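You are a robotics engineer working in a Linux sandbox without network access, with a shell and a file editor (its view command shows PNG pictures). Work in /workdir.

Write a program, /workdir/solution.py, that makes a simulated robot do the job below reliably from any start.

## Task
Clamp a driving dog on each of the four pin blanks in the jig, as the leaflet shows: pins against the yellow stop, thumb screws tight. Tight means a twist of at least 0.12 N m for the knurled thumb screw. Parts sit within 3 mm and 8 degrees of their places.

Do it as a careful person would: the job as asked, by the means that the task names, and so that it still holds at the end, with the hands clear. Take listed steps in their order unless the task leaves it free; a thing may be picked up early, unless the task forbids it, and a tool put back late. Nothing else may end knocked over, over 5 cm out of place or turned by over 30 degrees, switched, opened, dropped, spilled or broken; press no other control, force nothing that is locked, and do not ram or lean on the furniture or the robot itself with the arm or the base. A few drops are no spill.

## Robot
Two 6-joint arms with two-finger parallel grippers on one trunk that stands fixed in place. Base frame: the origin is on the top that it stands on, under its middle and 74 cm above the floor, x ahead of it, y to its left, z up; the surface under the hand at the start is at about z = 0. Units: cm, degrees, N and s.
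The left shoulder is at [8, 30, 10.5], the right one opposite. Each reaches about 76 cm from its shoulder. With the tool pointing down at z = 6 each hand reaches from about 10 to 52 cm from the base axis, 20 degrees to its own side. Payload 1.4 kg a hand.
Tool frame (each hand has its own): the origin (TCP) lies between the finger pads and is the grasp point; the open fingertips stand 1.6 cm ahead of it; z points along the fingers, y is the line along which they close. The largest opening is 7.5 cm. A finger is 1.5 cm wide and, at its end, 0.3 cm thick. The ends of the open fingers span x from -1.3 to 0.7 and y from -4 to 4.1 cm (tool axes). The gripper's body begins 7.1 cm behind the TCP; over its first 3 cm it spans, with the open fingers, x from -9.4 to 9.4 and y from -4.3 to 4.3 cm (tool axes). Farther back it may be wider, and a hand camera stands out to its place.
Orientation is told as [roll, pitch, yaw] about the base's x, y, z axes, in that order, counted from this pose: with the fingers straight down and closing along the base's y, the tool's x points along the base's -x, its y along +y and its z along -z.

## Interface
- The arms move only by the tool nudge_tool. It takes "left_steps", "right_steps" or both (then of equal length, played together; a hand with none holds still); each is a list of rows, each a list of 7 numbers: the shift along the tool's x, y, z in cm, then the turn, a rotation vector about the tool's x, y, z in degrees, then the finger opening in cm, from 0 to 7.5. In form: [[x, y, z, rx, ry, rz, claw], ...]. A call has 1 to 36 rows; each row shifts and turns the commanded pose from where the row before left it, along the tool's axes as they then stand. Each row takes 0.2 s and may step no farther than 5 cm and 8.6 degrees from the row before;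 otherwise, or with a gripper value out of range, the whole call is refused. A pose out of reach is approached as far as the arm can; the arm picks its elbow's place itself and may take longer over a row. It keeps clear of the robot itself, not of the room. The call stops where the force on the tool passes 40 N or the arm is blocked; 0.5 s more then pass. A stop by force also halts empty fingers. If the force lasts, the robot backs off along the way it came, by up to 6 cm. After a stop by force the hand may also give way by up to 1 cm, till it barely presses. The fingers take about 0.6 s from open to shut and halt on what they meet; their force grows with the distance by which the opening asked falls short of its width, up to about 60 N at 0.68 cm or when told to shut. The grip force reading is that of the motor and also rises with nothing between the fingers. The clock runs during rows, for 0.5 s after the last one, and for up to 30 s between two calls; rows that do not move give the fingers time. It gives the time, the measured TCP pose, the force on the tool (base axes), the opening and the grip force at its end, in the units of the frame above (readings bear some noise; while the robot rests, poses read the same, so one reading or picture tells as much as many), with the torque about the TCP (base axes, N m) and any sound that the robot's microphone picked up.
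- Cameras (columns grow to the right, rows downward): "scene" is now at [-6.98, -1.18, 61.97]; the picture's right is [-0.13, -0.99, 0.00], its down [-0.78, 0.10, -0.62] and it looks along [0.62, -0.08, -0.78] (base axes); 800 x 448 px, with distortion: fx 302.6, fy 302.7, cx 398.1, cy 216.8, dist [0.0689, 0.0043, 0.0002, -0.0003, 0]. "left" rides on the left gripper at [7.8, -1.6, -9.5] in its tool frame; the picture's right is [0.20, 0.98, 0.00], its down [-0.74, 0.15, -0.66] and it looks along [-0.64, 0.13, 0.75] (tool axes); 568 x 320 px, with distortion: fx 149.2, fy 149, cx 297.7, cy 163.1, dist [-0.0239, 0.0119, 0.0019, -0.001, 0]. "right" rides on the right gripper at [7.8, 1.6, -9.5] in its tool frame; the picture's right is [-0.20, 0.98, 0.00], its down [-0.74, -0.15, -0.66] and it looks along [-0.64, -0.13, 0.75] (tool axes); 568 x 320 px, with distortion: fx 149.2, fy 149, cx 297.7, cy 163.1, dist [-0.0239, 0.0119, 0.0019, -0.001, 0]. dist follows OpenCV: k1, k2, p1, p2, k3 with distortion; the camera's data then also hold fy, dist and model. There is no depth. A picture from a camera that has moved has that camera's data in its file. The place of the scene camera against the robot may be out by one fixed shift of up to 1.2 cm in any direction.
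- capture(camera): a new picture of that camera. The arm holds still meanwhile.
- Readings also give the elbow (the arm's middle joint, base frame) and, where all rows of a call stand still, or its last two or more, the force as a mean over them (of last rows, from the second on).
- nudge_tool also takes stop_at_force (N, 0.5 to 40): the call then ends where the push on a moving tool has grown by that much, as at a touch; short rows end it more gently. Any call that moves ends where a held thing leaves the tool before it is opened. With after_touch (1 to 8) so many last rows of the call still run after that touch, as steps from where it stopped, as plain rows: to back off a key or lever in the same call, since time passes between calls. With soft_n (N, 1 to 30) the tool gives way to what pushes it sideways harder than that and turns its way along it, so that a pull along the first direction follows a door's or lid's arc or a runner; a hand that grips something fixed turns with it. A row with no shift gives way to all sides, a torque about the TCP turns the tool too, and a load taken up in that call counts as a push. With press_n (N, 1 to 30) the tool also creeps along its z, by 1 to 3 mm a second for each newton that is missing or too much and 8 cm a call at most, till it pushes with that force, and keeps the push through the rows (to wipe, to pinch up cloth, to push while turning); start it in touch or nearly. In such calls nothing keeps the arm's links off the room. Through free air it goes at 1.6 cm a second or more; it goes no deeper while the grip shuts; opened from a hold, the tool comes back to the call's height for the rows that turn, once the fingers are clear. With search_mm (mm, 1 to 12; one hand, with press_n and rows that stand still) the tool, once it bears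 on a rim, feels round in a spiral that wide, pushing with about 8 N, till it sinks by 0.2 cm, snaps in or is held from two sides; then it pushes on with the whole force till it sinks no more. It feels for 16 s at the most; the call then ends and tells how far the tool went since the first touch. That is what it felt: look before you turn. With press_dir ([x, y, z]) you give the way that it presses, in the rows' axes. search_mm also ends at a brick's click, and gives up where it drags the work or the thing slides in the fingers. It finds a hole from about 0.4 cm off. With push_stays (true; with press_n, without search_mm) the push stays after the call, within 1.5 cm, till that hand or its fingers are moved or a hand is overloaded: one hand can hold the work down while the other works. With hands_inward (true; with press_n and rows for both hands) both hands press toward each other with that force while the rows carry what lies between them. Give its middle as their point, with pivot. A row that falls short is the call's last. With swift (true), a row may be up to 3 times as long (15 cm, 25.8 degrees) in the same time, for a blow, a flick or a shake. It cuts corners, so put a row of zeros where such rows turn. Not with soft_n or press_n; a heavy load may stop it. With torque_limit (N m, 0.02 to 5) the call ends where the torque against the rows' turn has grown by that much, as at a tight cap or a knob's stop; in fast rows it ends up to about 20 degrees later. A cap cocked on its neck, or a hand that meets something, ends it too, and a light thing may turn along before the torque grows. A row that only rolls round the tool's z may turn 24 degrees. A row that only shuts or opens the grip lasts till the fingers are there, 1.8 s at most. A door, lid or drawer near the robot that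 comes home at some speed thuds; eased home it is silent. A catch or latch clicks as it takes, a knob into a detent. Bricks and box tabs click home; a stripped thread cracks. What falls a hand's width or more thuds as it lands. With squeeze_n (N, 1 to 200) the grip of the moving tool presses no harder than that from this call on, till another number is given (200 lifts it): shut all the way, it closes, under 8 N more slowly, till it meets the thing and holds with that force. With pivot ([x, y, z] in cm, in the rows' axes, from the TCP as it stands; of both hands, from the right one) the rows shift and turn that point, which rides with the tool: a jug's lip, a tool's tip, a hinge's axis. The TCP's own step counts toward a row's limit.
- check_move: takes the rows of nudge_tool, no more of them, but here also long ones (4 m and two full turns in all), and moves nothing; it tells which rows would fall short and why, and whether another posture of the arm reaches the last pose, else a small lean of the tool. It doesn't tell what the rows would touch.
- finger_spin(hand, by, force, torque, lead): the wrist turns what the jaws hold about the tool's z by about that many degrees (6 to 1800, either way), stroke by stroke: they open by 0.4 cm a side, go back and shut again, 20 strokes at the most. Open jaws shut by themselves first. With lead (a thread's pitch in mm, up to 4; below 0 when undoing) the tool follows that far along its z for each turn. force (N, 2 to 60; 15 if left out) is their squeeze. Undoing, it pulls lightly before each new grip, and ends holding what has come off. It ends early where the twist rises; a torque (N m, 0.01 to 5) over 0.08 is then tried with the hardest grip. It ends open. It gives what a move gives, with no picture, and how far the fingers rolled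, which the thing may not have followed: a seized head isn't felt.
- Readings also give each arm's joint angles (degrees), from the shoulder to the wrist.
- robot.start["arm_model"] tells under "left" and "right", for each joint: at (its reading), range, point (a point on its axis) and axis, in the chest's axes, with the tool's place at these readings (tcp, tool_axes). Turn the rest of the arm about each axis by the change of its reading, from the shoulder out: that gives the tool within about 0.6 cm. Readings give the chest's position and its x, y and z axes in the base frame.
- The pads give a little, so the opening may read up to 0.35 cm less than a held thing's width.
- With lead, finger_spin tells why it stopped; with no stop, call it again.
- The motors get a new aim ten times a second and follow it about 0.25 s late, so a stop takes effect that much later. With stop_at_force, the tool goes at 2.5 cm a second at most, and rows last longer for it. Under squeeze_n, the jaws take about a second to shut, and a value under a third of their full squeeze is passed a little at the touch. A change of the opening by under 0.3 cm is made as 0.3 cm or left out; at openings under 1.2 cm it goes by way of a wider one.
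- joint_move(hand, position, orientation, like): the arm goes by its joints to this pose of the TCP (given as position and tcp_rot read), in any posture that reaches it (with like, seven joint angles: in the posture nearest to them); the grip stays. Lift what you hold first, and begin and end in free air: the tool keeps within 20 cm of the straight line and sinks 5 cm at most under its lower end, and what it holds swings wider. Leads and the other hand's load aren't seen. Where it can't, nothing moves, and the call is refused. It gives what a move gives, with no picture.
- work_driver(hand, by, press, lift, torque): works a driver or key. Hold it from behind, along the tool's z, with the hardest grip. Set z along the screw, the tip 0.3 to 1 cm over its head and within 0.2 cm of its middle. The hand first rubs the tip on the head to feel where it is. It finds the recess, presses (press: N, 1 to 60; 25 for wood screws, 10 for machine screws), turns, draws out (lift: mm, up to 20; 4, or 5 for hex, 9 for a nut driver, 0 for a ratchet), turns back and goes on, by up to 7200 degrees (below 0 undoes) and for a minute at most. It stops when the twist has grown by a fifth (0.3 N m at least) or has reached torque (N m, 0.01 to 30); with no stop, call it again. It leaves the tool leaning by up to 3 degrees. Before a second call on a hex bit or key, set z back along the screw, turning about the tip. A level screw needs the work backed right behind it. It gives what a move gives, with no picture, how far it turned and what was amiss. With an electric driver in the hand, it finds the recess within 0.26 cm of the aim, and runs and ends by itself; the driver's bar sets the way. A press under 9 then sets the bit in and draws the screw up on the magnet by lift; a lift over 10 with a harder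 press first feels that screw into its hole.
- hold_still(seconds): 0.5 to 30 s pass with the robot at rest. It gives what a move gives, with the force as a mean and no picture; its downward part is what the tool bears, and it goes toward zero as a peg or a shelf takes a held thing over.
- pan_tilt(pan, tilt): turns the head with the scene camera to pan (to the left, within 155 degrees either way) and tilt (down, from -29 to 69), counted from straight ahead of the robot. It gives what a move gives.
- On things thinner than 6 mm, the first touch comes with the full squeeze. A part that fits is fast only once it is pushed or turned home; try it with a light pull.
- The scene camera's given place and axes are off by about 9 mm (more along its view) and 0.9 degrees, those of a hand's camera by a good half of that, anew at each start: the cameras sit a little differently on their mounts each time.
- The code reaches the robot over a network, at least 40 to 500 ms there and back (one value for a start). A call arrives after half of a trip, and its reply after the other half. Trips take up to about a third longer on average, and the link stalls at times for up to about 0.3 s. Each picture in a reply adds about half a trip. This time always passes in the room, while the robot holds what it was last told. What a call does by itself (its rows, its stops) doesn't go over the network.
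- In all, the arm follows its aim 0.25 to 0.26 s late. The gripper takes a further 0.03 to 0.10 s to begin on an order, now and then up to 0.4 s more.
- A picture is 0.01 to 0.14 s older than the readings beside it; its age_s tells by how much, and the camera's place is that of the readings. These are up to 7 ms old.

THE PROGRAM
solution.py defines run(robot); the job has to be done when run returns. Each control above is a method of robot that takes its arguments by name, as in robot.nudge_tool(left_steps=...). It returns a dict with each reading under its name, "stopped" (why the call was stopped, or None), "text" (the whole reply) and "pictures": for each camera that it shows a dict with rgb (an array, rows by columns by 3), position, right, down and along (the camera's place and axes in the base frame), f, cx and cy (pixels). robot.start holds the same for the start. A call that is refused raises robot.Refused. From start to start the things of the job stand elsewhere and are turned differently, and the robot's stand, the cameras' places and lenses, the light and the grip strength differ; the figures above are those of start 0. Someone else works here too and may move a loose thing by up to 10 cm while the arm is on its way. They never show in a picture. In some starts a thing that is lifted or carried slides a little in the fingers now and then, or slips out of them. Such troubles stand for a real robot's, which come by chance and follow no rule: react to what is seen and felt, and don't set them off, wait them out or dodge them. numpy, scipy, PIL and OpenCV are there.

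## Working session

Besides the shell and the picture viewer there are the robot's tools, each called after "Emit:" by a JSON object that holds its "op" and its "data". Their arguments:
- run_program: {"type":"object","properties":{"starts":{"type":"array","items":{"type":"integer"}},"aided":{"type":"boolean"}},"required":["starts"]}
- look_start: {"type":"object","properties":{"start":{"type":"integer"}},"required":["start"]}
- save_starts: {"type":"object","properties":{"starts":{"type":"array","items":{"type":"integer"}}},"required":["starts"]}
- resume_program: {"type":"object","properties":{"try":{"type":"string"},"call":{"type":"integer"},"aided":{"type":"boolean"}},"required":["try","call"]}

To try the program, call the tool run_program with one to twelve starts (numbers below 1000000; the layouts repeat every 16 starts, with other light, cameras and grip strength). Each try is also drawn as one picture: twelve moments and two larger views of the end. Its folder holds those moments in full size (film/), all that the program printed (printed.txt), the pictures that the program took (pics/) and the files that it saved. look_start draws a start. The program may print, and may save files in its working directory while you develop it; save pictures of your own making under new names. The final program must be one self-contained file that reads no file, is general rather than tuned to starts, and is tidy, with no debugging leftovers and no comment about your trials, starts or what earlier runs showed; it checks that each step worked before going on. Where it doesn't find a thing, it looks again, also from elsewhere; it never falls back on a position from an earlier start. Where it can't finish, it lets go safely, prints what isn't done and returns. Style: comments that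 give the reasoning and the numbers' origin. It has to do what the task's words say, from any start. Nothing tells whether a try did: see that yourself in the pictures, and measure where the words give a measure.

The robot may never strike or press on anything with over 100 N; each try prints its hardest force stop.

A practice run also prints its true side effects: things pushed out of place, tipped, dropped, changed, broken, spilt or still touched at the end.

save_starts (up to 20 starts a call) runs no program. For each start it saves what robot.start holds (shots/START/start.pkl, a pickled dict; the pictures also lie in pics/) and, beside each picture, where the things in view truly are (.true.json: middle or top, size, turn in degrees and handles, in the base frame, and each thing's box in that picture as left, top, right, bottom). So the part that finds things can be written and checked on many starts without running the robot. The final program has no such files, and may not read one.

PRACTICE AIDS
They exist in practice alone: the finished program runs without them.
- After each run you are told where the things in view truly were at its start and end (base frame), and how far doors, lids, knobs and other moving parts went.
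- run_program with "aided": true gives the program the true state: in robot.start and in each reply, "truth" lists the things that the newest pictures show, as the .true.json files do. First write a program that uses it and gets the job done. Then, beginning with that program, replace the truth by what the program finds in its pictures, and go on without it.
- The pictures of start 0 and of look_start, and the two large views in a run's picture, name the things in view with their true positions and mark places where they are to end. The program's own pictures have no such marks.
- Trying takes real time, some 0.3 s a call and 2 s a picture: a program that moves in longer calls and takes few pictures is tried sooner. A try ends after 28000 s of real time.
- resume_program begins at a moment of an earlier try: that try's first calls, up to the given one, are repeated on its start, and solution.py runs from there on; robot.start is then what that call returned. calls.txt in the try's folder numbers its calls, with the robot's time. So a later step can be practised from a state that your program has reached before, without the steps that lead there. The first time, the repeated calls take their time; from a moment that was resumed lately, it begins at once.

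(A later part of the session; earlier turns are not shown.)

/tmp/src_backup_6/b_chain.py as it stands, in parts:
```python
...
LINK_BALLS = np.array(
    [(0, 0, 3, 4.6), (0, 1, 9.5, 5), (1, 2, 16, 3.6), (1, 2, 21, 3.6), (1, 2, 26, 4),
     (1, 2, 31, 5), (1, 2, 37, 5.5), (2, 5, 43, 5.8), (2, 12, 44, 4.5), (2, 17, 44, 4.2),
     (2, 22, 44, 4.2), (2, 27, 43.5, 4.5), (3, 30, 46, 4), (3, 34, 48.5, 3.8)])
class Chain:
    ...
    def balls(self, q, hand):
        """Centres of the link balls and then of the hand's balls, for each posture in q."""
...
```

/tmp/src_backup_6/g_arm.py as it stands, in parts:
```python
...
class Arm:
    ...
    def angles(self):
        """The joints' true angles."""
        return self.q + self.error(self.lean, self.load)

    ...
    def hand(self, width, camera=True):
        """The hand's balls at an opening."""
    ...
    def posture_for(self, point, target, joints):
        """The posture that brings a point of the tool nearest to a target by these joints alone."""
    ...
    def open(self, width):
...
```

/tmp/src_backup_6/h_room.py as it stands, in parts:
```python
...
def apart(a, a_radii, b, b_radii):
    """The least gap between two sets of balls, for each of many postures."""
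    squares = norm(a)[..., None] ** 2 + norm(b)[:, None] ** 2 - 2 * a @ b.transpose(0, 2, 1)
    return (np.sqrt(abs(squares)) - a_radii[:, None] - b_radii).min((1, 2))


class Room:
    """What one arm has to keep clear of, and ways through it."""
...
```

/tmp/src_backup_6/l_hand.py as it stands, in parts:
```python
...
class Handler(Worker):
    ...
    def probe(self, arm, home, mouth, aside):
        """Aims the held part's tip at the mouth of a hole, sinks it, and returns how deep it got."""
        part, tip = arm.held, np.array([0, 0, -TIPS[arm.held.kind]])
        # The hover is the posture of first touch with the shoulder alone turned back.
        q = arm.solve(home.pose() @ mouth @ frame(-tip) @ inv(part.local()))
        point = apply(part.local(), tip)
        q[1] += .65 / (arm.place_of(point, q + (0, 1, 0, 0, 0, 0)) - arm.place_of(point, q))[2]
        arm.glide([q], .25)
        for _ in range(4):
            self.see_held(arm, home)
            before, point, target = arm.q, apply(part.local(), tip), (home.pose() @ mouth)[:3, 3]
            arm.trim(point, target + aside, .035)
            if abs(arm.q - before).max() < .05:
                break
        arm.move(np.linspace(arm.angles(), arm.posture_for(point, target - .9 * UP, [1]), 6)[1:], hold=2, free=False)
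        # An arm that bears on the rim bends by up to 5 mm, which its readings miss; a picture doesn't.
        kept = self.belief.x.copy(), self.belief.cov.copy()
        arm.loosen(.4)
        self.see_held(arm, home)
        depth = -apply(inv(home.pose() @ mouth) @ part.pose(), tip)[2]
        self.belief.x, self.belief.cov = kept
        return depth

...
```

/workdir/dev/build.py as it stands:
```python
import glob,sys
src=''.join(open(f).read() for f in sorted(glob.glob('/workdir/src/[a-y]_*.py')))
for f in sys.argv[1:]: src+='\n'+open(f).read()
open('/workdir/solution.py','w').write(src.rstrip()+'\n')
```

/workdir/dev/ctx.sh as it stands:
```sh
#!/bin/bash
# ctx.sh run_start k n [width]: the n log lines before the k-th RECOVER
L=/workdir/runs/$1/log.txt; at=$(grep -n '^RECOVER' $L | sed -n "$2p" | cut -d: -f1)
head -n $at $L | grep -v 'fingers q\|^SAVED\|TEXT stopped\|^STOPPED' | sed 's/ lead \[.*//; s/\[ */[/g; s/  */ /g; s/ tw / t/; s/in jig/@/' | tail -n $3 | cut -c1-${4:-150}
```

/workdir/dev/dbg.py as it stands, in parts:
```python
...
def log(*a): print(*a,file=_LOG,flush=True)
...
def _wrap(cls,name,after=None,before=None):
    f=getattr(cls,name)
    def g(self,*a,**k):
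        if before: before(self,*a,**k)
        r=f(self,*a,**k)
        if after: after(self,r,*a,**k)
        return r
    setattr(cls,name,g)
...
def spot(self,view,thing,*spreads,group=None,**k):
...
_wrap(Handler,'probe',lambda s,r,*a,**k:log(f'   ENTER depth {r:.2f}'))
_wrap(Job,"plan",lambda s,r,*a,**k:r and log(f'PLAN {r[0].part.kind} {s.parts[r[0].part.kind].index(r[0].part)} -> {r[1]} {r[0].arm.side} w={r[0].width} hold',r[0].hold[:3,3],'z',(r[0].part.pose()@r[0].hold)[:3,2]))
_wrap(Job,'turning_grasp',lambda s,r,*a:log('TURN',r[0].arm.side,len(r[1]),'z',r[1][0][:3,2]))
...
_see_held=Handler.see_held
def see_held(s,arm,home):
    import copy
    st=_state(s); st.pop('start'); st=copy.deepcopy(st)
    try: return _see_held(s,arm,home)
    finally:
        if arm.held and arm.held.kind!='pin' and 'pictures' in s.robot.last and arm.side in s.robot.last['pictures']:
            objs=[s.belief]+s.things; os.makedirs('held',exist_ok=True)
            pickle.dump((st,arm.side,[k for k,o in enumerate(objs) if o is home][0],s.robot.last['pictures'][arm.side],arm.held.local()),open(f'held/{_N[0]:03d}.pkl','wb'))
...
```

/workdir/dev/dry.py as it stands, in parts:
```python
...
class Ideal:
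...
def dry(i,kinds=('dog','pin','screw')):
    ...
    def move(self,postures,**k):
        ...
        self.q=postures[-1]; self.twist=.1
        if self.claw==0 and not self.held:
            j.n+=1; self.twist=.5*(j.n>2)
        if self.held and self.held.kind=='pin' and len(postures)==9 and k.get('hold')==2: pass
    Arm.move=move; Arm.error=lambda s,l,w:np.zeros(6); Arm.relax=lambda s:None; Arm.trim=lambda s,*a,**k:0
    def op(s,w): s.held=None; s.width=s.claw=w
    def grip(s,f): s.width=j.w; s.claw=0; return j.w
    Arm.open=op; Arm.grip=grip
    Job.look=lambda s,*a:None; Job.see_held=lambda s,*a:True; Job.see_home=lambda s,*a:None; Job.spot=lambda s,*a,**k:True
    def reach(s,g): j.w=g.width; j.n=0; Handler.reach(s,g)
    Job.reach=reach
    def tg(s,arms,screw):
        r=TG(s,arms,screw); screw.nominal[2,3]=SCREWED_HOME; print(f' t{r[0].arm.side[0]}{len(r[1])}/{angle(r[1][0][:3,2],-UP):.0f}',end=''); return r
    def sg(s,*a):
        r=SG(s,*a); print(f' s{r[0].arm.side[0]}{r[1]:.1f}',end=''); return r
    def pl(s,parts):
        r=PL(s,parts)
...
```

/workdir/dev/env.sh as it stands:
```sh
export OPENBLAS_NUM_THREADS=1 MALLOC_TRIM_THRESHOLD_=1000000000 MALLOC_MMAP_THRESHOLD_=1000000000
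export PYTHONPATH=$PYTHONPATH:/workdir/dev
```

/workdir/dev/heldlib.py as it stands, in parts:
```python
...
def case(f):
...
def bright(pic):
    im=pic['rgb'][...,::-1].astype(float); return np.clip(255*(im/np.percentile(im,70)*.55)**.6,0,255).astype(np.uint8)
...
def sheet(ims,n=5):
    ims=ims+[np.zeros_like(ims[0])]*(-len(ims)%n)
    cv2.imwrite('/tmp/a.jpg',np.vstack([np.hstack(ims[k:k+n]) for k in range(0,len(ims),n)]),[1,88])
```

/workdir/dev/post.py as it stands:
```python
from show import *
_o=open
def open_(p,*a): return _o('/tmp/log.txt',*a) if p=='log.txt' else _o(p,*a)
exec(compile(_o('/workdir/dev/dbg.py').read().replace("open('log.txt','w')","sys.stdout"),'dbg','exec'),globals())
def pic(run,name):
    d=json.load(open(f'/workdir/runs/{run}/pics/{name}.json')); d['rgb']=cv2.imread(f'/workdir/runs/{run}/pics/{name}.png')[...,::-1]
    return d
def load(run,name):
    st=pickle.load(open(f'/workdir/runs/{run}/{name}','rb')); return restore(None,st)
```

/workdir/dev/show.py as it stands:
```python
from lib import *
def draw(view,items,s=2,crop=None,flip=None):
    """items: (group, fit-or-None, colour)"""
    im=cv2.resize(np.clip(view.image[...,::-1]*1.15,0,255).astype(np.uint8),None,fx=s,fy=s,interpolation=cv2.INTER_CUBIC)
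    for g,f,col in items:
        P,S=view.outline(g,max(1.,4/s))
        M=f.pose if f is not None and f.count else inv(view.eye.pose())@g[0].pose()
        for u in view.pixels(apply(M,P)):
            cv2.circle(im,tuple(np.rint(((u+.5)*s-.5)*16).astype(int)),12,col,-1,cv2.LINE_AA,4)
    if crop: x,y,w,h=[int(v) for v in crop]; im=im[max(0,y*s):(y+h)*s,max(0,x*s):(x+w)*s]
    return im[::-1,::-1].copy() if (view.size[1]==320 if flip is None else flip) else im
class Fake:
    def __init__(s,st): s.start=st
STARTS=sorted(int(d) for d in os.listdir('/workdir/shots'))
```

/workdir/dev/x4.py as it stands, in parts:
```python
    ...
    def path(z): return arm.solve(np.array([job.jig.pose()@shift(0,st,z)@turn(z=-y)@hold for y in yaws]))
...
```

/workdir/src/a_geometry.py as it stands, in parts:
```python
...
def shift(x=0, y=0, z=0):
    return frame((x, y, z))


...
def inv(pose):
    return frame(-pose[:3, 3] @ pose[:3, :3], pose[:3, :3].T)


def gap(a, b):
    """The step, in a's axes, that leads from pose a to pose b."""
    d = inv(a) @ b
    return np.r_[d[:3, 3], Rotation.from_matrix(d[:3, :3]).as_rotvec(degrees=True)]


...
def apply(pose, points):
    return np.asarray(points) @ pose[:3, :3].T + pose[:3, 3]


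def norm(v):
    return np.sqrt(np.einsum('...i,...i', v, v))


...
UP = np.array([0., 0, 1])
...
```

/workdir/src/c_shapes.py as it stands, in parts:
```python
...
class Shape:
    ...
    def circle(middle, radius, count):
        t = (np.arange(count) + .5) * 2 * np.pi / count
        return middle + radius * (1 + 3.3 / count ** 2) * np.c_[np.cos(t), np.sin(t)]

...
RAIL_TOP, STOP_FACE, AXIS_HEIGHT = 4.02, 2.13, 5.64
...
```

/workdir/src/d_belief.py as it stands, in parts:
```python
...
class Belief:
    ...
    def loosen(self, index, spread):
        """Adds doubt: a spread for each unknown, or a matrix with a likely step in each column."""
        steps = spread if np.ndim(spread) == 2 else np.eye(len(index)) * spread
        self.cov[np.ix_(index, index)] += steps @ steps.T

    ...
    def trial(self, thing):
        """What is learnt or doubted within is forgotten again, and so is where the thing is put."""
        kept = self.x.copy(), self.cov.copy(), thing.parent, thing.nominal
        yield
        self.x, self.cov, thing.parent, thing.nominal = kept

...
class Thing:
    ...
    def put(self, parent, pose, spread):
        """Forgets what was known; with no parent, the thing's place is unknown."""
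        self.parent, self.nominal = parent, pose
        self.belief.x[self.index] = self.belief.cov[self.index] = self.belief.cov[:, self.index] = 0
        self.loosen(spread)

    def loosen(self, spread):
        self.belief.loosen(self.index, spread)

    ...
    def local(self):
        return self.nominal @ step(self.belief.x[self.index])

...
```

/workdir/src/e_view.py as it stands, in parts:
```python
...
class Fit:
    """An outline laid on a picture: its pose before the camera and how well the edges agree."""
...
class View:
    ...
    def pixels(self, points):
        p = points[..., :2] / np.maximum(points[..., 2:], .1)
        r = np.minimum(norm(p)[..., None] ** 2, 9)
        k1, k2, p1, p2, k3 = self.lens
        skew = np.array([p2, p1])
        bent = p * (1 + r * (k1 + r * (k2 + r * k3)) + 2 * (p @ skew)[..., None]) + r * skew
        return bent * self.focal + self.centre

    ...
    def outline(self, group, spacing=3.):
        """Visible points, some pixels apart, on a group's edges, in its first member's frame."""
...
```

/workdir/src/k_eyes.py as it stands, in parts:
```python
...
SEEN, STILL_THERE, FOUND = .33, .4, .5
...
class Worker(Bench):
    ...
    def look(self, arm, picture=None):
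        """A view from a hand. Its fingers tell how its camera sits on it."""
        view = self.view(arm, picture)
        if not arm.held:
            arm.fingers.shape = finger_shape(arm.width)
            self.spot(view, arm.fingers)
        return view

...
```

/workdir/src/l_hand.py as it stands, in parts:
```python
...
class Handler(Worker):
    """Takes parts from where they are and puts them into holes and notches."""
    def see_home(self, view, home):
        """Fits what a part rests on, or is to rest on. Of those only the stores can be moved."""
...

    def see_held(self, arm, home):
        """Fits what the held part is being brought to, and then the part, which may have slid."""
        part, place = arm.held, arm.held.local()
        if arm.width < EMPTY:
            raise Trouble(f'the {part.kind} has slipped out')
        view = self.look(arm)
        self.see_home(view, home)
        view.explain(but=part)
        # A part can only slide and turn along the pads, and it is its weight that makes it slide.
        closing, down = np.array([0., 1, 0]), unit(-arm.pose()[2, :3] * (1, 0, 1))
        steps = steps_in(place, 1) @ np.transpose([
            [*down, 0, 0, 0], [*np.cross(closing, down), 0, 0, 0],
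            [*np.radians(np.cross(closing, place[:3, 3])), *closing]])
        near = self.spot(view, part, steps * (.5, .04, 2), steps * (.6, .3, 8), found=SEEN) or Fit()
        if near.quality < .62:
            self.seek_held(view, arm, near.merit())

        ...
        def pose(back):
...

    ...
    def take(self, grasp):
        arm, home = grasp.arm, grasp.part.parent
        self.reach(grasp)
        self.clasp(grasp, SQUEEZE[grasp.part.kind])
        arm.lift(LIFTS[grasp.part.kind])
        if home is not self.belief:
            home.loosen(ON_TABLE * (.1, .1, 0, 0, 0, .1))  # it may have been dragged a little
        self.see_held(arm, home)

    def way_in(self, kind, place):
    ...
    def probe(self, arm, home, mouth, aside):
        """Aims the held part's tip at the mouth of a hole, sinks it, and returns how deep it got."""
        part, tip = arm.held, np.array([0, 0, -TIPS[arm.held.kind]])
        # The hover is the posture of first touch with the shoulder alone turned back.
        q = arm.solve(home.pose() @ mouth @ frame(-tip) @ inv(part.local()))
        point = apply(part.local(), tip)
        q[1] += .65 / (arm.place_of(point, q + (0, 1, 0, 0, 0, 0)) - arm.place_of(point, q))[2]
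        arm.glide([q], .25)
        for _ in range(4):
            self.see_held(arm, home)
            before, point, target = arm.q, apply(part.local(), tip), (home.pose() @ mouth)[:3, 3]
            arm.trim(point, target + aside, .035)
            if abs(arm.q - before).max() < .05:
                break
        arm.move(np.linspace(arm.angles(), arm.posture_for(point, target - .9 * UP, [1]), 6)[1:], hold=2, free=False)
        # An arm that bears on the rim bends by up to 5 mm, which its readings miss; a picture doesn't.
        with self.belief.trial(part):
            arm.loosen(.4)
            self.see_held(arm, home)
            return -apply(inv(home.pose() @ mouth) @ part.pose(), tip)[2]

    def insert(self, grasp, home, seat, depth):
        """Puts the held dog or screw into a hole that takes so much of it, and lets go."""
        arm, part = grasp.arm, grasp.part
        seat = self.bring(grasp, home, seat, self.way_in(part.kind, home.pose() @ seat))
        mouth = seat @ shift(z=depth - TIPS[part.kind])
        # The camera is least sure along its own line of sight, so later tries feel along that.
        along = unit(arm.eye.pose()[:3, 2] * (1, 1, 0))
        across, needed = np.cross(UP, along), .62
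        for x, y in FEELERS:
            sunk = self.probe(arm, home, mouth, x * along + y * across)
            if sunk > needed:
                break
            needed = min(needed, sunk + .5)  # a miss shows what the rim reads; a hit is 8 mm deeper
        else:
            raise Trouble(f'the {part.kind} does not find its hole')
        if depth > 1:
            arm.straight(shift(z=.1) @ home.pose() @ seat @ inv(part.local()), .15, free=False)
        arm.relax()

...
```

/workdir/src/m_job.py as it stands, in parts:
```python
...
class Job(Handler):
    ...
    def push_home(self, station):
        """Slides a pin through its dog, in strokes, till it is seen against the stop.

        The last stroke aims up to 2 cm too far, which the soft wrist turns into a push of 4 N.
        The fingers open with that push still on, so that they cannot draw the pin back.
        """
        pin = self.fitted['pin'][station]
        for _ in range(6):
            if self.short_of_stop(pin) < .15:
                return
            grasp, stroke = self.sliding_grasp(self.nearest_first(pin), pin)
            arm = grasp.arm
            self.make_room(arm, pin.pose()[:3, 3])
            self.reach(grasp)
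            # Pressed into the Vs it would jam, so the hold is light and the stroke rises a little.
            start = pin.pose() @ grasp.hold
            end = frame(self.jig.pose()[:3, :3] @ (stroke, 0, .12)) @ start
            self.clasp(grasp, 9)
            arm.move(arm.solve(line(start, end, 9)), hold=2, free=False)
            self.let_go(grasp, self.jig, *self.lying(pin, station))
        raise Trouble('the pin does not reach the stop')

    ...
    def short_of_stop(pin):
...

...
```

```bash
cd /workdir; . dev/env.sh; grep -E "^PLAN dog|ENTER|RECOVER|   dog |-- view" runs/032_start205/log.txt | sed 's/\[ */[/g; s/  */ /g; s/in jig/@/' | awk '/-- view/{v=$3; next}{print v, $0}' | sed -n '43,64p;125,150p' | cut -c1-130; cat > dev/t2.py <<'E'
from heldlib import *
run=sys.argv[1]; ims=[]
for n in sys.argv[2:]:
    job,arm,home,pic,loc=case(f'/workdir/runs/{run}/held/{int(n):03d}.pkl'); part=arm.held
    view=job.look(arm); job.see_home(view,home)
    M=inv(arm.eye.local())@loc
    c=view.pixels(apply(M,(0,0,-1.5)))
    im=cv2.resize(bright(pic)[int(c[1])-32:int(c[1])+32,int(c[0])-28:int(c[0])+28],None,fx=6,fy=6,interpolation=cv2.INTER_CUBIC); raw=im[::-1,::-1].copy()
    part.put(arm,loc,0); P,S=view.outline([part],1.5)
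    for u in view.pixels(apply(M,P)): cv2.circle(im,tuple(np.rint(((u-(int(c[0])-28,int(c[1])-32)+.5)*6-.5)*16).astype(int)),16,(0,255,0),-1,cv2.LINE_AA,4)
    ims.append((raw,im[::-1,::-1].copy()))
sheet([a for a,b in ims]+[b for a,b in ims],len(ims))
E
ls runs/032_start205/held | tr '\n' ' ' | cut -c1-400
```

```text
32  dog q=0.53 n=46 s=1.1 moved [0.01 -0.04 0.02 -0.17 0.05 -0.03] @ [5. -21.48 9.56] [-56.94 6.38 -0.82]
33  dog q=0.72 n=39 s=0.4 moved [-0. -0.01 0. -0.32 0.11 -0.06] @ [-0.11 -3.85 14.51] [57.3 -0.13 0. ]
34  dog q=0.58 n=42 s=0.1 moved [-0. -0. -0. -0.05 0.04 -0.06] @ [-0.17 -3.5 10.34] [57.3 -0.18 -0.25]
35  dog q=0.57 n=38 s=0.6 moved [-0. -0.02 -0.08 -1.45 -0.05 -0.03] @ [0.09 -3.39 9.22] [57.29 0.27 1.24]
36  dog q=0.64 n=36 s=0.3 moved [-0. -0.02 0.01 -0.81 -0. -0.02] @ [0.01 -3.41 9.21] [57.29 0.26 1.09]
37  dog q=0.76 n=34 s=0.2 moved [-0. -0.01 0.01 -0.5 -0. -0. ] @ [0.06 -3.33 9.24] [57.29 0.24 1.16]
38  dog q=0.72 n=33 s=0.1 moved [-0. -0. 0.01 -0.28 0. -0.01] @ [0.04 -3.28 9.26] [57.29 0.22 1.12]
39  dog q=0.63 n=35 s=0.1 moved [-0. -0. 0.01 -0.23 -0. 0. ] @ [0.05 -3.3 8.71] [57.3 0.08 -0.3 ]
39  ENTER depth -0.09
40  dog q=0.59 n=32 s=0.1 moved [-0. -0. 0.01 -0.2 -0. -0. ] @ [0.1 -3.4 9.38] [57.28 -0.17 1.68]
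41  dog q=0.64 n=40 s=0.1 moved [-0. -0. 0.01 -0.22 0.02 -0. ] @ [-0.02 -3.52 9.37] [57.28 -0.13 1.38]
42  dog q=0.66 n=35 s=0.0 moved [-0. 0. 0.01 -0.12 0.01 -0.02] @ [0.02 -3.52 9.36] [57.28 -0.15 1.45]
43  dog q=0.74 n=33 s=0.0 moved [0. 0. 0.01 -0.11 0.01 0. ] @ [0.03 -3.54 8.74] [57.3 -0.29 -0.08]
43  ENTER depth -0.12
44  dog q=0.65 n=33 s=0.0 moved [0. 0. 0.01 -0.11 0. -0.01] @ [0.09 -3.34 9.4 ] [57.28 0.17 1.32]
45  dog q=0.68 n=39 s=0.0 moved [-0. 0. 0.01 -0.1 0.02 -0.01] @ [0.03 -3.63 9.31] [57.29 0.12 1.13]
46  dog q=0.76 n=34 s=0.0 moved [0. 0. 0.01 -0.07 0. -0.02] @ [0.02 -3.59 9.33] [57.29 0.07 1.11]
47  dog q=0.72 n=36 s=0.0 moved [0. 0. 0.01 -0.07 0.01 -0.01] @ [0.04 -3.6 8.76] [57.3 -0.06 -0.44]
47  ENTER depth -0.14
48  dog q=0.72 n=35 s=0.1 moved [-0. 0. 0.01 -0.1 0.01 -0.02] @ [0.01 -3.37 9.32] [57.28 0.17 1.33]
49  dog q=0.61 n=37 s=0.0 moved [-0. 0. 0. -0.06 0. -0.02] @ [0.08 -3.44 9.29] [57.28 0.14 1.47]
50  dog q=0.63 n=38 s=0.0 moved [-0. 0. 0.01 -0.08 0.02 -0.02] @ [0.01 -3.43 9.27] [57.29 0.1 1.29]
96  dog q=0.60 n=39 s=0.0 moved [-0. 0. 0.01 -0.06 0.01 -0.03] @ [0.05 -10.43 9.33] [57.29 -0.37 1.25]
97  dog q=0.67 n=40 s=0.1 moved [0. 0. 0.01 -0.12 0.02 -0.03] @ [0.07 -10.44 8.75] [57.3 -0.38 -0.53]
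97  ENTER depth -0.13
98  dog q=0.64 n=36 s=0.0 moved [-0. 0. 0. -0.06 0.02 -0.01] @ [0.33 -10.73 9.28] [57.27 0. 1.72]
99  dog q=0.57 n=41 s=0.0 moved [-0. 0. 0. -0.04 0.01 -0.03] @ [0.04 -10.57 9.32] [57.29 -0. 1.09]
100  dog q=0.60 n=38 s=0.0 moved [0. 0. 0. -0.05 0. -0.03] @ [0.07 -10.5 9.33] [57.29 -0.01 1.2 ]
101  dog q=0.58 n=41 s=0.0 moved [-0. 0. 0. -0.03 0. -0.03] @ [0.05 -10.52 9.32] [57.29 -0.04 1.17]
102  dog q=0.64 n=42 s=0.1 moved [0. 0. 0.01 -0.08 0.02 -0.03] @ [0.04 -10.52 8.75] [57.3 -0.21 -0.64]
102  ENTER depth -0.13
103  dog q=0.58 n=39 s=0.0 moved [-0. 0. 0. -0.02 -0. -0.03] @ [0.08 -10.5 9.3 ] [57.28 -0.05 1.54]
104  dog q=0.55 n=37 s=0.0 moved [-0. 0. 0. -0.05 0.01 -0.02] @ [-0.03 -10.63 9.22] [57.28 -0.04 1.31]
105  dog q=0.53 n=42 s=0.0 moved [-0. 0. 0. -0.05 0.02 -0.03] @ [0.02 -10.63 8.72] [57.3 -0.09 -0.27]
105  ENTER depth -0.10
106  dog q=0.60 n=40 s=0.0 moved [-0. 0. 0. -0.03 0.01 -0.03] @ [-0.01 -10.37 9.3 ] [57.28 0.12 1.67]
107  dog q=0.62 n=34 s=0.0 moved [0. 0. 0. -0.04 0. -0.01] @ [0.07 -10.56 9.23] [57.27 0.12 1.84]
108  dog q=0.61 n=43 s=0.1 moved [-0. 0.01 0.09 0.44 0.02 -0.03] @ [0.11 -10.54 8.83] [57.3 0.05 0.13]
108  ENTER depth -0.21
109  dog q=0.60 n=36 s=0.0 moved [0. 0. 0. -0.02 -0. -0.03] @ [0.22 -10.52 9.34] [57.28 -0.01 1.67]
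110  dog q=0.60 n=40 s=0.0 moved [-0. 0. 0. -0.02 0.01 -0.03] @ [-0.07 -10.52 9.33] [57.29 -0.07 1.02]
111  dog q=0.66 n=40 s=0.0 moved [0. 0. 0.01 -0.04 0.01 -0.02] @ [-0.06 -10.55 8.75] [57.29 -0.39 -0.72]
111  ENTER depth -0.13
112  dog q=0.58 n=38 s=0.0 moved [-0. 0. 0. -0.03 0.01 -0.02] @ [-0.07 -10.62 9.32] [57.28 -0.11 1.37]
113  dog q=0.63 n=35 s=0.0 moved [0. 0. 0. -0.02 0. -0.02] @ [0.06 -10.34 9.41] [57.27 -0.09 1.73]
114  dog q=0.68 n=36 s=0.0 moved [0. 0. 0. -0.01 0. -0.02] @ [0.05 -10.34 9.4 ] [57.27 -0.1 1.7 ]
115  dog q=0.68 n=35 s=0.0 moved [0. 0. 0. -0.02 0.01 -0.02] @ [0.05 -10.36 9.38] [57.28 -0.01 1.68]
116  dog q=0.72 n=35 s=0.0 moved [-0. 0. 0. -0.04 0.02 -0.02] @ [0.1 -10.36 8.78] [57.3 -0.06 -0.4 ]
010.pkl 011.pkl 012.pkl 013.pkl 014.pkl 015.pkl 016.pkl 017.pkl 022.pkl 023.pkl 024.pkl 025.pkl 026.pkl 027.pkl 032.pkl 033.pkl 034.pkl 035.pkl 036.pkl 037.pkl 038.pkl 039.pkl 040.pkl 041.pkl 042.pkl 043.pkl 044.pkl 045.pkl 046.pkl 047.pkl 048.pkl 049.pkl 050.pkl 051.pkl 052.pkl 053.pkl 054.pkl 055.pkl 056.pkl 057.pkl 058.pkl 059.pkl 060.pkl 061.pkl 062.pkl 063.pkl 064.pkl 065.pkl 066.pkl 067.pkl 
```

```bash
cd /workdir/dev; . env.sh; python t2.py 032_start205 32 33 35 43 111
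```

```text
(no output)
```

View /tmp/a.jpg

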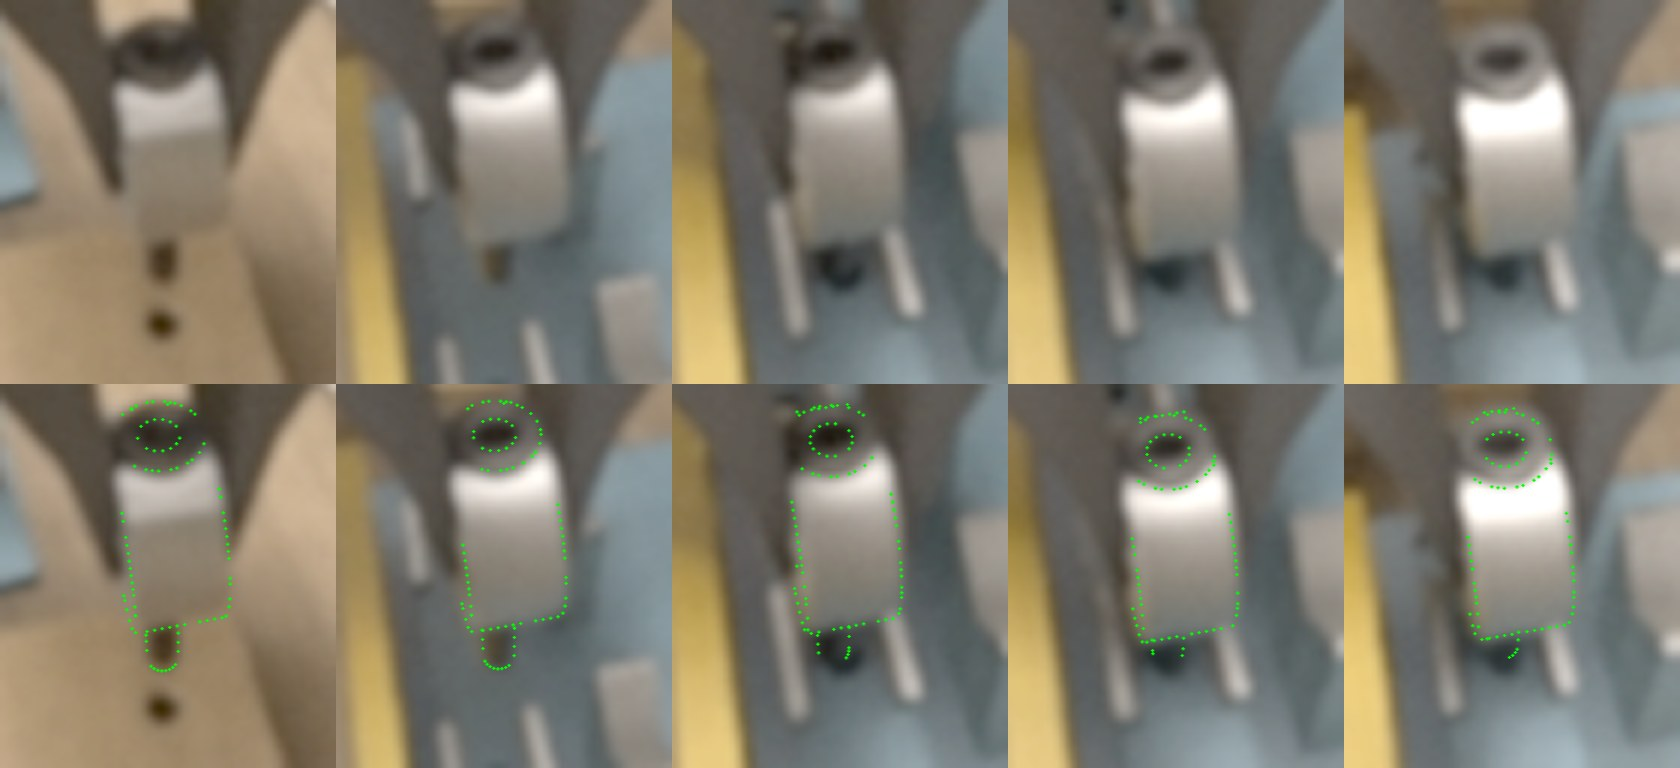

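```bash
cd /workdir; bash dev/ctx.sh 032_start216 1 14 130; echo; bash dev/ctx.sh 032_start218 1 7 330;  echo; bash dev/ctx.sh 032_start218 2 4 330; echo; bash dev/ctx.sh 032_start219 1 4 330; echo; bash dev/ctx.sh 032_start211 1 150 130 | grep -E "PLAN|SLIDE|pin |grip|n=9 " | tail -32
```

```text
 resync
 resync
 move right n=7 short [-0. 1.21 2.26 -3.05 -0.14 -0.01] q [-26.8 -14.4 134.1 58.1 91. -0.3] t0.0 w 3.15
 move right n=1 short [-0. -0.06 -0. 0.17 -0. -0. ] q [-26.8 -11.3 134.2 56.7 91. -0.3] t0.01 w 3.15
 move right n=1 short [0. -0.06 0. 0.05 0. -0. ] q [-26.9 -11.3 134.2 56.9 91. -0.3] t0.01 w 3.15
 move right n=1 short [0. -0.07 0. 0. -0. 0. ] q [-26.9 -11.3 134.2 56.9 91. -0.3] t-0.04 w 3.15
 move right n=1 short [0. -0.06 0. 0. -0. 0. ] q [-26.9 -11.3 134.1 56.9 91. -0.3] t-0.05 w 3.15
 move right n=1 short [0. 0.03 -0. 0. -0. 0. ] q [-26.9 -11.4 134.2 56.9 91. -0.3] t-0.02 w 3.15
 move right n=1 short [0. 0. 0. 0. -0. 0.] q [-26.9 -11.4 134.2 56.9 91. -0.3] t-0.05 w 3.15
 move right n=1 short [0. 0. 0. 0. -0. 0.] q [-26.9 -11.4 134.2 56.9 91. -0.3] t-0.03 w 3.15
 move right n=1 short [0. -0. 0. 0. 0. 0.] q [-26.9 -11.4 134.2 56.9 91. -0.3] t-0.01 w 3.15
 move right n=1 short [0. -0. 0. 0. -0. 0.] q [-26.9 -11.4 134.2 56.8 91. -0.3] t-0.03 w 3.15
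 trim left 0.027
RECOVER the fingers do not get round the screw ['fit_next', 'fit_next', 'fetch', 'take', 'reach']

 move right n=4 short [0.12 -0.01 -0.41 0.44 0. -0.11] q [-43.4 -18. 133.7 58.3 89.8 -0.6] t0.02 w 3.15
-- view 135 right call 453 [18.41 -41.61 5.93]
 screw block q=0.89 n=188 s=3.0 moved [0.05 0. 0.02 -0.07 -0.02 0.09] z -0.03
 screw q=0.89 n=36 s=0.2 moved [0.01 0.01 0. 0.02 -0.07 0.01] z 2.66
 TEXT right hand out of reach, approached as far as the arm can: row 3 (row 3: the arm would meet the robot's body; short by 0.5 cm and 0.0 degrees)
 resync
RECOVER right arm: out of reach ['fit_next', 'fit_next', 'fetch', 'take', 'reach', 'straight', 'glide', 'move', 'send']

 screw q=0.94 n=36 s=0.2 moved [-0.01 0. -0. -0.04 0.08 -0. ] z 2.67
 TEXT right hand out of reach, approached as far as the arm can: row 3 (row 3: the arm would meet the robot's body; short by 0.5 cm and 1.0 degrees)
 resync
RECOVER right arm: out of reach ['fit_next', 'fit_next', 'fetch', 'take', 'reach', 'straight', 'glide', 'move', 'send']

 screw q=0.91 n=34 s=0.1 moved [-0. 0.01 -0. -0.09 -0.08 0. ] z 2.68
 TEXT right hand out of reach, approached as far as the arm can: row 3 (row 3: the arm would meet the robot's body; short by 0.4 cm and 0.0 degrees)
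 resync
RECOVER right arm: out of reach ['fit_next', 'fit_next', 'fetch', 'take', 'reach', 'straight', 'glide', 'move', 'send']

SLIDE right stroke 2.4 z [0. 0. -1.]
 pin q=0.76 n=72 s=0.0 moved [0. 0. -0. -0. -0. 0.] @ [-5.93 10.5 5.64] [57.3 0. 0. ]
 pin q=0.78 n=74 s=0.0 moved [0. 0. -0. -0. 0. 0.01] @ [-5.92 10.5 5.64] [57.3 0. -0. ]
 grip 1.16
 move right n=9 short [-0.09 -0.21 -0.93 -3.18 0.87 0.11] q [10.8 -17.1 133. 70.8 88.2 9.1] t0.0 w 1.16
 pin q=0.79 n=86 s=0.7 moved [-0.17 0. -0. -0. -0. 0. ] @ [-5.54 10.5 5.64] [57.3 0. 0. ]
SLIDE right stroke 2.4 z [0. 0. -1.]
 pin q=0.73 n=72 s=0.1 moved [-0.01 0. -0. -0. 0. 0. ] @ [-5.54 10.5 5.64] [57.3 0. 0. ]
 pin q=0.66 n=71 s=0.3 moved [-0. 0.01 -0. -0. 0. 0.01] @ [-5.53 10.5 5.64] [57.3 0. 0. ]
 move right n=9 short [0.07 0.15 -0.18 0.21 -0.26 -0.26] q [12.4 -23.2 136.2 69.3 89.5 11.1] t-0.01 w 2.35
 grip 1.16
 move right n=9 short [-0.16 -0.52 -1.16 -3.55 1.05 -0.05] q [10.8 -16.8 133.2 71.2 88.1 9.3] t-0.04 w 1.16
 pin q=0.78 n=86 s=2.1 moved [-0.29 0. -0. -0. -0. -0. ] @ [-5.66 10.5 5.64] [57.3 -0. 0. ]
SLIDE right stroke 2.4 z [0. 0. -1.]
 pin q=0.67 n=67 s=0.2 moved [0.01 0. 0. 0. 0. 0. ] @ [-5.65 10.5 5.64] [57.3 0. -0. ]
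 pin q=0.67 n=72 s=0.2 moved [-0. 0. -0. -0. 0. 0.01] @ [-5.65 10.5 5.64] [57.3 0. -0. ]
 grip 1.16
 move right n=9 short [-0.08 -0.29 -0.98 -4.21 0.95 0.48] q [10.6 -17. 133.1 71.9 88.2 8.7] t0.06 w 1.16
 pin q=0.79 n=86 s=0.5 moved [-0.13 0. -0. -0. -0. -0. ] @ [-5.65 10.5 5.64] [57.3 -0. 0. ]
SLIDE right stroke 2.4 z [0. 0. -1.]
 pin q=0.72 n=69 s=0.1 moved [0.01 0. 0. 0. 0. 0. ] @ [-5.64 10.5 5.64] [57.3 0. 0. ]
 pin q=0.62 n=74 s=0.0 moved [0. 0. -0. -0. 0. 0.] @ [-5.64 10.5 5.64] [57.3 0. -0. ]
 grip 1.16
 move right n=9 short [-0.39 0.26 -0.98 -4. 0.57 0.27] q [11. -17.6 133.1 71.7 88.6 9. ] t0.04 w 1.16
 pin q=0.86 n=86 s=0.4 moved [-0.13 -0. -0. -0. -0. 0. ] @ [-5.57 10.5 5.64] [57.3 0. 0. ]
SLIDE right stroke 2.4 z [0. 0. -1.]
 pin q=0.64 n=69 s=0.2 moved [-0.01 0. -0. -0. 0. 0. ] @ [-5.57 10.5 5.64] [57.3 0. 0. ]
 pin q=0.72 n=69 s=0.3 moved [-0. 0. -0. -0. 0. 0.] @ [-5.57 10.5 5.64] [57.3 0. 0. ]
 grip 1.16
 move right n=9 short [-0.07 -0.07 -1.27 -3.58 0. 0.17] q [10.6 -17.3 133.4 71.3 88.1 9.1] t0.09 w 1.16
 pin q=0.82 n=84 s=2.2 moved [-0.29 0. -0. -0. -0. 0. ] @ [-5.69 10.5 5.64] [57.3 0. 0. ]
RECOVER the pin does not reach the stop ['fit_next', 'fit_next', 'push_home']
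```

```bash
cd /workdir; at=$(grep -n '^RECOVER' runs/032_start211/log.txt | cut -d: -f1); sed -n "$((at-9)),$((at+42))p" runs/032_start211/log.txt | grep -v 'fingers q\|^SAVED\|jig q\|n=1 ' | sed 's/ lead \[.*//; s/\[ */[/g; s/  */ /g; s/ tw / t/; s/in jig/@/' | cut -c1-130; for f in runs/032*/log.txt; do echo -n "$(basename $(dirname $f)): "; awk '/^PLAN pin/{printf "| "} /^SLIDE/{s=1} /grip/{if(s)g=1} /   pin q/{if(g){match($0,/in jig \[ *-?[0-9.]+/); printf "%s ", substr($0,RSTART+8,RLENGTH-8); g=0; s=0}}' $f; echo; done
```

```text
 move right n=8 short [-0.14 -0.13 -0.09 0.2 0. -0. ] q [12.3 -23. 136.1 69.3 89.1 11. ] t0.04 w 2.35
 trim left 0.066
 grip 1.16
 move right n=9 short [-0.07 -0.07 -1.27 -3.58 0. 0.17] q [10.6 -17.3 133.4 71.3 88.1 9.1] t0.09 w 1.16
 move right n=8 short [0.18 0.11 -0.25 0.33 -0. 0.04] q [10.2 -18.4 123.3 78.4 88.4 8.8] t-0.02 w 2.28
-- view 79 right call 231 [19.67 -26.37 11.2 ]
 pin q=0.82 n=84 s=2.2 moved [-0.29 0. -0. -0. -0. 0. ] @ [-5.69 10.5 5.64] [57.3 0. 0. ]
RECOVER the pin does not reach the stop ['fit_next', 'fit_next', 'push_home']
SLIDE right stroke 2.4 z [0. 0. -1.]
 move right n=2 short [0.28 -0.02 0.04 -0.23 0.09 0.34] q [12. -23.8 126.2 80.4 89.1 10.5] t0.04 w 2.28
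-- view 80 right call 233 [17.58 -26.51 11.37]
 pin q=0.66 n=66 s=0.1 moved [0.01 0. -0. -0. 0.01 -0. ] @ [-5.69 10.5 5.64] [57.3 0. 0. ]
 move right n=4 short [-0.16 0.01 -0.12 -0.01 -0.06 -0.05] q [12.4 -23.8 130.8 75.6 89.2 10.9] t0.01 w 2.28
-- view 81 right call 235 [17.59 -26.43 9.3 ]
 pin q=0.67 n=69 s=0.1 moved [0. 0. -0. -0. 0. 0.] @ [-5.69 10.5 5.64] [57.3 0. 0. ]
 move right n=8 short [-0.1 0.01 0.03 -0.1 0.24 -0.18] q [12.2 -23.1 136. 69.7 88.8 11. ] t0.0 w 2.28
 trim left 0.028
 grip 1.16
 move right n=9 short [-0.23 -0.07 -0.98 -4.07 0.84 0.12] q [10.7 -17.3 133.1 71.8 88.3 9.1] t0.08 w 1.16
 move right n=8 short [0.14 0.05 0.22 0. -0. 0.14] q [10.4 -18.4 122.8 78.7 88.9 8.8] t0.0 w 2.35
-- view 82 right call 242 [19.78 -26.45 11.34]
 pin q=0.78 n=87 s=0.0 moved [-0. 0. -0. -0. -0. -0.] @ [-5.54 10.5 5.64] [57.3 -0. 0. ]
SLIDE right stroke 2.4 z [0. 0. -1.]
 move right n=2 short [0.01 0.06 -0.07 -0.07 0.18 0.14] q [12.3 -23.9 126.3 80.2 89. 10.7] t0.06 w 2.35
-- view 83 right call 244 [17.58 -26.42 11.33]
 pin q=0.66 n=72 s=0.0 moved [-0. 0. -0. -0. 0. 0.] @ [-5.55 10.5 5.64] [57.3 -0. 0. ]
 move right n=4 short [-0.16 -0.03 0.01 0.06 -0.24 -0.19] q [12.5 -23.7 130.7 75.5 89.4 11. ] t0.03 w 2.35
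-- view 84 right call 246 [17.68 -26.45 9.33]
 pin q=0.68 n=70 s=0.2 moved [-0. 0. -0. -0. 0. 0.] @ [-5.55 10.5 5.64] [57.3 -0. 0. ]
 move right n=8 short [-0.09 0.08 -0.16 0.05 -0.12 -0.06] q [12.3 -23.2 136.2 69.5 89.2 10.9] t-0.02 w 2.35
 trim left 0.030
 grip 1.16
 move right n=9 short [-0.39 -0.14 -1.08 -3.97 0.98 -0.17] q [11. -17.2 133.2 71.7 88.1 9.4] t0.02 w 1.16
 move right n=8 short [0.19 -0.15 0.1 0.25 0. 0.25] q [10.4 -18.1 122.9 78.4 88.4 8.9] t-0.01 w 2.35
-- view 85 right call 252 [19.8 -26.32 11.26]
032_start204: | -6.86 -5.42 | -6.36 -5.33 | -6.46 -5.38 |  -6.32  -5.35 
032_start205: | -6.49 -5.38 | -6.89 -5.58 -5.24 | -6.25 |   -6.38  -5.42 
032_start209: | -6.35 -5.28 | -6.16 -5.44 |  -6.33  -5.34 | -6.31 -5.25 
032_start211: | -5.93 -5.54 -5.66 -5.65 -5.57 -5.69 -5.54 -5.51 |  -6.28  -5.38 | -6.3 -5.34 | -7.19 -5.71 -5.46 
032_start216: | -6.42 -5.25 | -6.77 -5.64 -5.48 | -6.67 -5.32 |  -6.24  -5.44 
032_start217: | -6.31 -5.49 | -6.68 -5.69 -5.49 |  -6.2  -5.34 | -6.84 -5.32 
032_start218: | -6.9 -5.26 | -6.69 -5.25 | -6.63 -5.32 |  -6.42  -5.38 
032_start219: | -6.83 -5.25 | -6.49 -5.28 | -6.74 -5.5 |  -6.94  -5.33 
032_start220: | -6.83 -5.4 | -6.17 -5.66 -5.44 | -6.63 -5.38 |  -6.49  -5.35 
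032_start221: | -7.1 -5.51 | -7.07 -5.31 |  -6.36  -5.43 | -6.22 -5.48 
032_start222: | -6.29 -5.48 |  -6.76  -5.35 | -6.85 -5.26 | -6.53 -5.39 
032_start223: |  -6.85  -5.29 | -6.65 -5.34 | -6.66 -5.48 | -6.57 -5.37 
```

```bash
cd /workdir/dev; . env.sh; cat > t3.py <<'E'
from post import *
import glob
rows=[]
for d in sorted(glob.glob('/workdir/runs/03[12]_start*')):
    job=load(d.split('/')[-1],'dog0.pkl'); rec=pickle.load(open(d+'/rec.pkl','rb'))
    for r in rec:
        if r[0]!='send': continue
        arm=job.arms[r[1]=='right']; c=r[2]
        if c[:,2].max()<125: continue
        room=Room(job,arm,3.2); own,radii=arm.chain.balls(c,room.hand[room.outer]); L=len(LINK_BALLS)
        g=apart(own[:,L:],radii[L:],own[:,:6],radii[:6]); k=g.argmin()
        D=norm(own[k,L:,None]-own[k,:6])-radii[L:,None]-radii[:6]; i,j=np.unravel_index(D.argmin(),D.shape)
        rows.append((g.min(),abs(r[3]-c[-1]).max(),int(d[-3:]),j,*room.hand[room.outer][i,:3],*c[k]))
rows=np.array(rows); print(len(rows))
for lo,hi in zip(np.arange(0,3,.25),np.arange(.25,3.1,.25)):
    m=(rows[:,0]>=lo)&(rows[:,0]<hi); print(lo,m.sum(),(rows[m,1]>1.6).sum())
np.set_printoptions(precision=1)
m=(rows[:,0]<2.2)&(rows[:,1]>1.6); print(rows[m][:14])
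m=(rows[:,0]<1.4)&(rows[:,1]<1.); print(rows[m][::6][:14])
E
python t3.py
```

```text
1522
0.0 0 0
0.25 0 0
0.5 10 2
0.75 34 4
1.0 43 1
1.25 60 6
1.5 63 5
1.75 53 4
2.0 75 0
2.25 45 0
2.5 34 0
2.75 32 0
[[  0.9   1.8 204.    1.    8.4   1.4  -9.6 -44.7 -17.8 136.1  72.4  64.2 -43.1]
 [  0.8   2.  204.    1.    8.4   1.4  -9.6 -45.5 -18.5 136.7  72.8  64.5 -44.1]
 [  1.    3.  204.    1.    8.4   1.4  -9.6 -44.6 -18.2 136.6  72.4  66.1 -43.2]
 [  1.6   2.1 204.    2.    8.4   1.4  -9.6 -40.4 -14.4 132.8  70.2  63.7 -38.7]
 [  1.9   2.  204.    2.    8.4   1.4  -9.6 -43.  -11.9 130.8  74.1  64.5 -41.7]
 [  1.9   3.1 204.    1.    8.4   1.4  -9.6  27.  -33.8 138.6  66.7 101.4  27.6]
 [  1.8   4.1 204.    1.    8.4   1.4  -9.6  26.9 -33.8 138.7  66.8 101.4  27.3]
 [  0.9   2.9 205.    1.    8.4   1.6 -10.7 -37.8 -15.5 138.7  49.7  91.6   0. ]
 [  1.    2.  204.    1.    8.4   1.4  -9.7 -44.6 -17.9 136.   72.3  64.1 -43. ]
 [  1.9   2.6 204.    1.    8.4   1.4  -9.7  27.1 -33.8 138.5  66.9 101.3  27.4]
 [  1.6   3.6 211.    2.    7.9   1.6  -9.9  11.4 -21.3 134.   67.9  88.3   9.8]
 [  1.4   3.9 211.    2.    7.9   1.6  -9.9  11.6 -22.  134.5  69.1  88.2  10.1]
 [  1.3   4.6 211.    2.    7.9   1.6  -9.9  11.3 -21.9 134.5  68.3  90.1  10. ]
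 [  1.3   4.3 211.    2.    7.9   1.6  -9.9  11.5 -22.1 134.4  68.4  89.9  10.1]]
[[  1.3   0.2 201.    1.    8.9   2.5 -10.7 -24.1 -12.6 136.8  50.5  88.3  -2.6]
 [  1.2   0.8 204.    2.    8.4   1.4  -9.6   9.8 -16.3 134.4  69.   87.8  11.5]
 [  1.3   0.4 204.    1.    8.4   1.4  -9.6  27.8 -35.6 140.3  67.9 102.4  28.5]
 [  1.4   0.6 204.    2.    8.4   1.4  -9.7 -46.4 -14.3 134.2  74.7  64.2 -44.6]
 [  1.    0.5 204.    1.    8.4   1.4  -9.7  27.5 -34.5 141.   67.3 102.9  27.9]
 [  1.3   0.3 211.    2.    7.9   1.6  -9.9  11.3 -21.4 134.7  68.3  89.    9.8]
 [  0.9   0.5 211.    2.    7.9   1.6  -9.9  12.6 -23.  136.2  69.   89.4  10.5]
 [  0.9   0.4 211.    2.    7.9   1.6  -9.9  11.9 -23.  136.2  69.1  89.4  11. ]
 [  1.    0.5 211.    2.    7.9   1.6  -9.9  11.9 -23.1 136.3  69.2  88.8  11. ]
 [  0.7   0.4 211.    3.    7.9   1.6  -9.9 -11.4 -20.1 129.9  76.7  91.  -12.9]
 [  0.8   0.2 211.    2.    7.9   1.6  -9.9 -16.9  -8.7 130.4  73.7  83.  -19.8]
 [  1.4   0.2 216.    2.    9.3   2.  -11.  -26.9 -11.1 134.2  56.5  91.1  -0.4]
 [  1.2   0.3 216.    2.    9.3   2.  -11.  -26.9 -11.7 134.2  57.1  91.1  -0.4]
 [  1.    0.3 220.    2.    8.3   2.   -9.6 -27.3 -10.  129.8  73.7  78.2 -27.9]]
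```

```bash
cd /workdir; . dev/env.sh; python - <<'E'
import sys; sys.path.insert(0,'/workdir/dev'); from edit import sub
sub('l_hand.py','''    def see_held(self, arm, home):
        """Fits what the held part is being brought to, and then the part, which may have slid."""
''','''    def see_held(self, arm, home, refine=True):
        """Fits what the held part is being brought to, and then the part, which may have slid.

        The camera always sees the part from the same side and errs the same way, so more and
        more pictures would only pile that error up. Without refine, only a slide is taken in.
        """
''')
sub('l_hand.py','''        near = self.spot(view, part, steps * (.5, .04, 2), steps * (.6, .3, 8), found=SEEN) or Fit()
''','''        kept = self.belief.x.copy(), self.belief.cov.copy()
        near = self.spot(view, part, steps * (.5, .04, 2), steps * (.6, .3, 8), found=SEEN) or Fit()
        if not refine and (norm(gap(place, part.local()).reshape(2, 3)) < (.15, 3)).all():
            self.belief.x, self.belief.cov = kept
''')
sub('l_hand.py','''            self.see_held(arm, home)
            before, point''','''            self.see_held(arm, home, refine=False)
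            before, point''')
sub('l_hand.py','''            arm.loosen(.4)
            self.see_held(arm, home)
            return -apply(inv(home.pose() @ mouth) @ part.pose(), tip)[2]
''','''            arm.loosen(.4)
            self.see_home(self.look(arm), home)
            return -apply(inv(home.pose() @ mouth) @ part.pose(), tip)[2]

    def caught(self, arm, dog):
        """Tries a screw with a light pull. If it has taken its thread, the dog rises with it."""
        way = np.linspace(arm.angles(), arm.posture_for((0, 0, 0), arm.pose()[:3, 3] + .9 * UP, [1]), 5)
        arm.move(way[1:], hold=2, free=False)
        with self.belief.trial(dog):
            view = self.look(arm)
            self.see_home(view, self.jig)
            self.spot(view, dog, (.05, .05, .5, 2, 2, 2))
            risen = dog.local()[2, 3] > AXIS_HEIGHT + .2
        if risen:
            arm.move(way[-2::-1], hold=2, free=False)
        return risen
''')
sub('l_hand.py','''            if sunk > needed:
''','''            if sunk > needed or home.kind == 'dog' and self.caught(arm, home):
''')
sub('l_hand.py','np.cross(UP, along), .62','np.cross(UP, along), .55')
sub('m_job.py','''        pin = self.fitted['pin'][station]
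        for _ in range(6):
            if self.short_of_stop(pin) < .15:
                return
''','''        pin, short = self.fitted['pin'][station], np.inf
        for _ in range(6):
            # Its ends are seen to 1.5 mm or so, but a stroke that began within 6 mm leaves no doubt.
            began, short = short, self.short_of_stop(pin)
            if short < (.15 if began > .6 else .4):
                pin.nominal = shift(short) @ pin.nominal
                return
''')
sub('/workdir/dev/dbg.py','def see_held(s,arm,home):','def see_held(s,arm,home,**k):')
sub('/workdir/dev/dbg.py','try: return _see_held(s,arm,home)','try: return _see_held(s,arm,home,**k)')
sub('/workdir/dev/dbg.py',"_wrap(Job,\"plan\"","_wrap(Handler,'caught',lambda s,r,*a,**k:log(f'   CAUGHT {r}'))\n_wrap(Job,\"plan\"")
sub('/workdir/dev/dry.py','Job.see_held=lambda s,*a:True','Job.see_held=lambda s,*a,**k:True')
E
cat dev/x10.py; grep "^SAVED" runs/032_start223/log.txt | head -12 | tr '\n' ' '; grep "^SAVED" runs/032_start205/log.txt | head -5 | tr '\n' ' '
```

```text
# resume from a saved state: dev/resume.txt names the pickle
def run(robot):
    st=pickle.load(open(RESUME,'rb')); job=restore(robot,st)
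    for a in job.arms: a.read(robot.start)
    job.survey=lambda:None
    if 'trouble' in RESUME:
        job.failures=1; job.recover(Trouble('resumed'))
    if 'ONLY' in globals():
        trouble=None
        for _ in range(8):
            try:
                if trouble: job.recover(trouble)
                job.fit_next(ONLY); break
            except Trouble as e:
                print('Trouble',e); trouble=e; job.failures+=1
    else: job.work()
    job.finish(); print(job.done)
run=guarded(run)
SAVED dog0.pkl call 0 SAVED dog1.pkl call 28 SAVED dog2.pkl call 54 SAVED dog3.pkl call 93 SAVED pin0.pkl call 118 SAVED pin1.pkl call 167 SAVED pin2.pkl call 214 SAVED pin3.pkl call 270 SAVED screw0.pkl call 342 SAVED screw1.pkl call 478 SAVED screw2.pkl call 586 SAVED trouble1142.pkl call 1142 SAVED dog0.pkl call 3 SAVED dog1.pkl call 37 SAVED dog2.pkl call 69 SAVED dog3.pkl call 192 SAVED trouble343.pkl call 343 
```

```bash
cd /workdir; . dev/env.sh; cat > /tmp/r.py <<'E'
RESUME='/workdir/runs/032_start223/screw2.pkl'; ONLY='screw'
_p=Handler.probe
Handler.probe=lambda s,*a:min(_p(s,*a),.3)
E
python dev/build.py dev/dbg.py /tmp/r.py dev/x10.py
```

```text
(no output)
```

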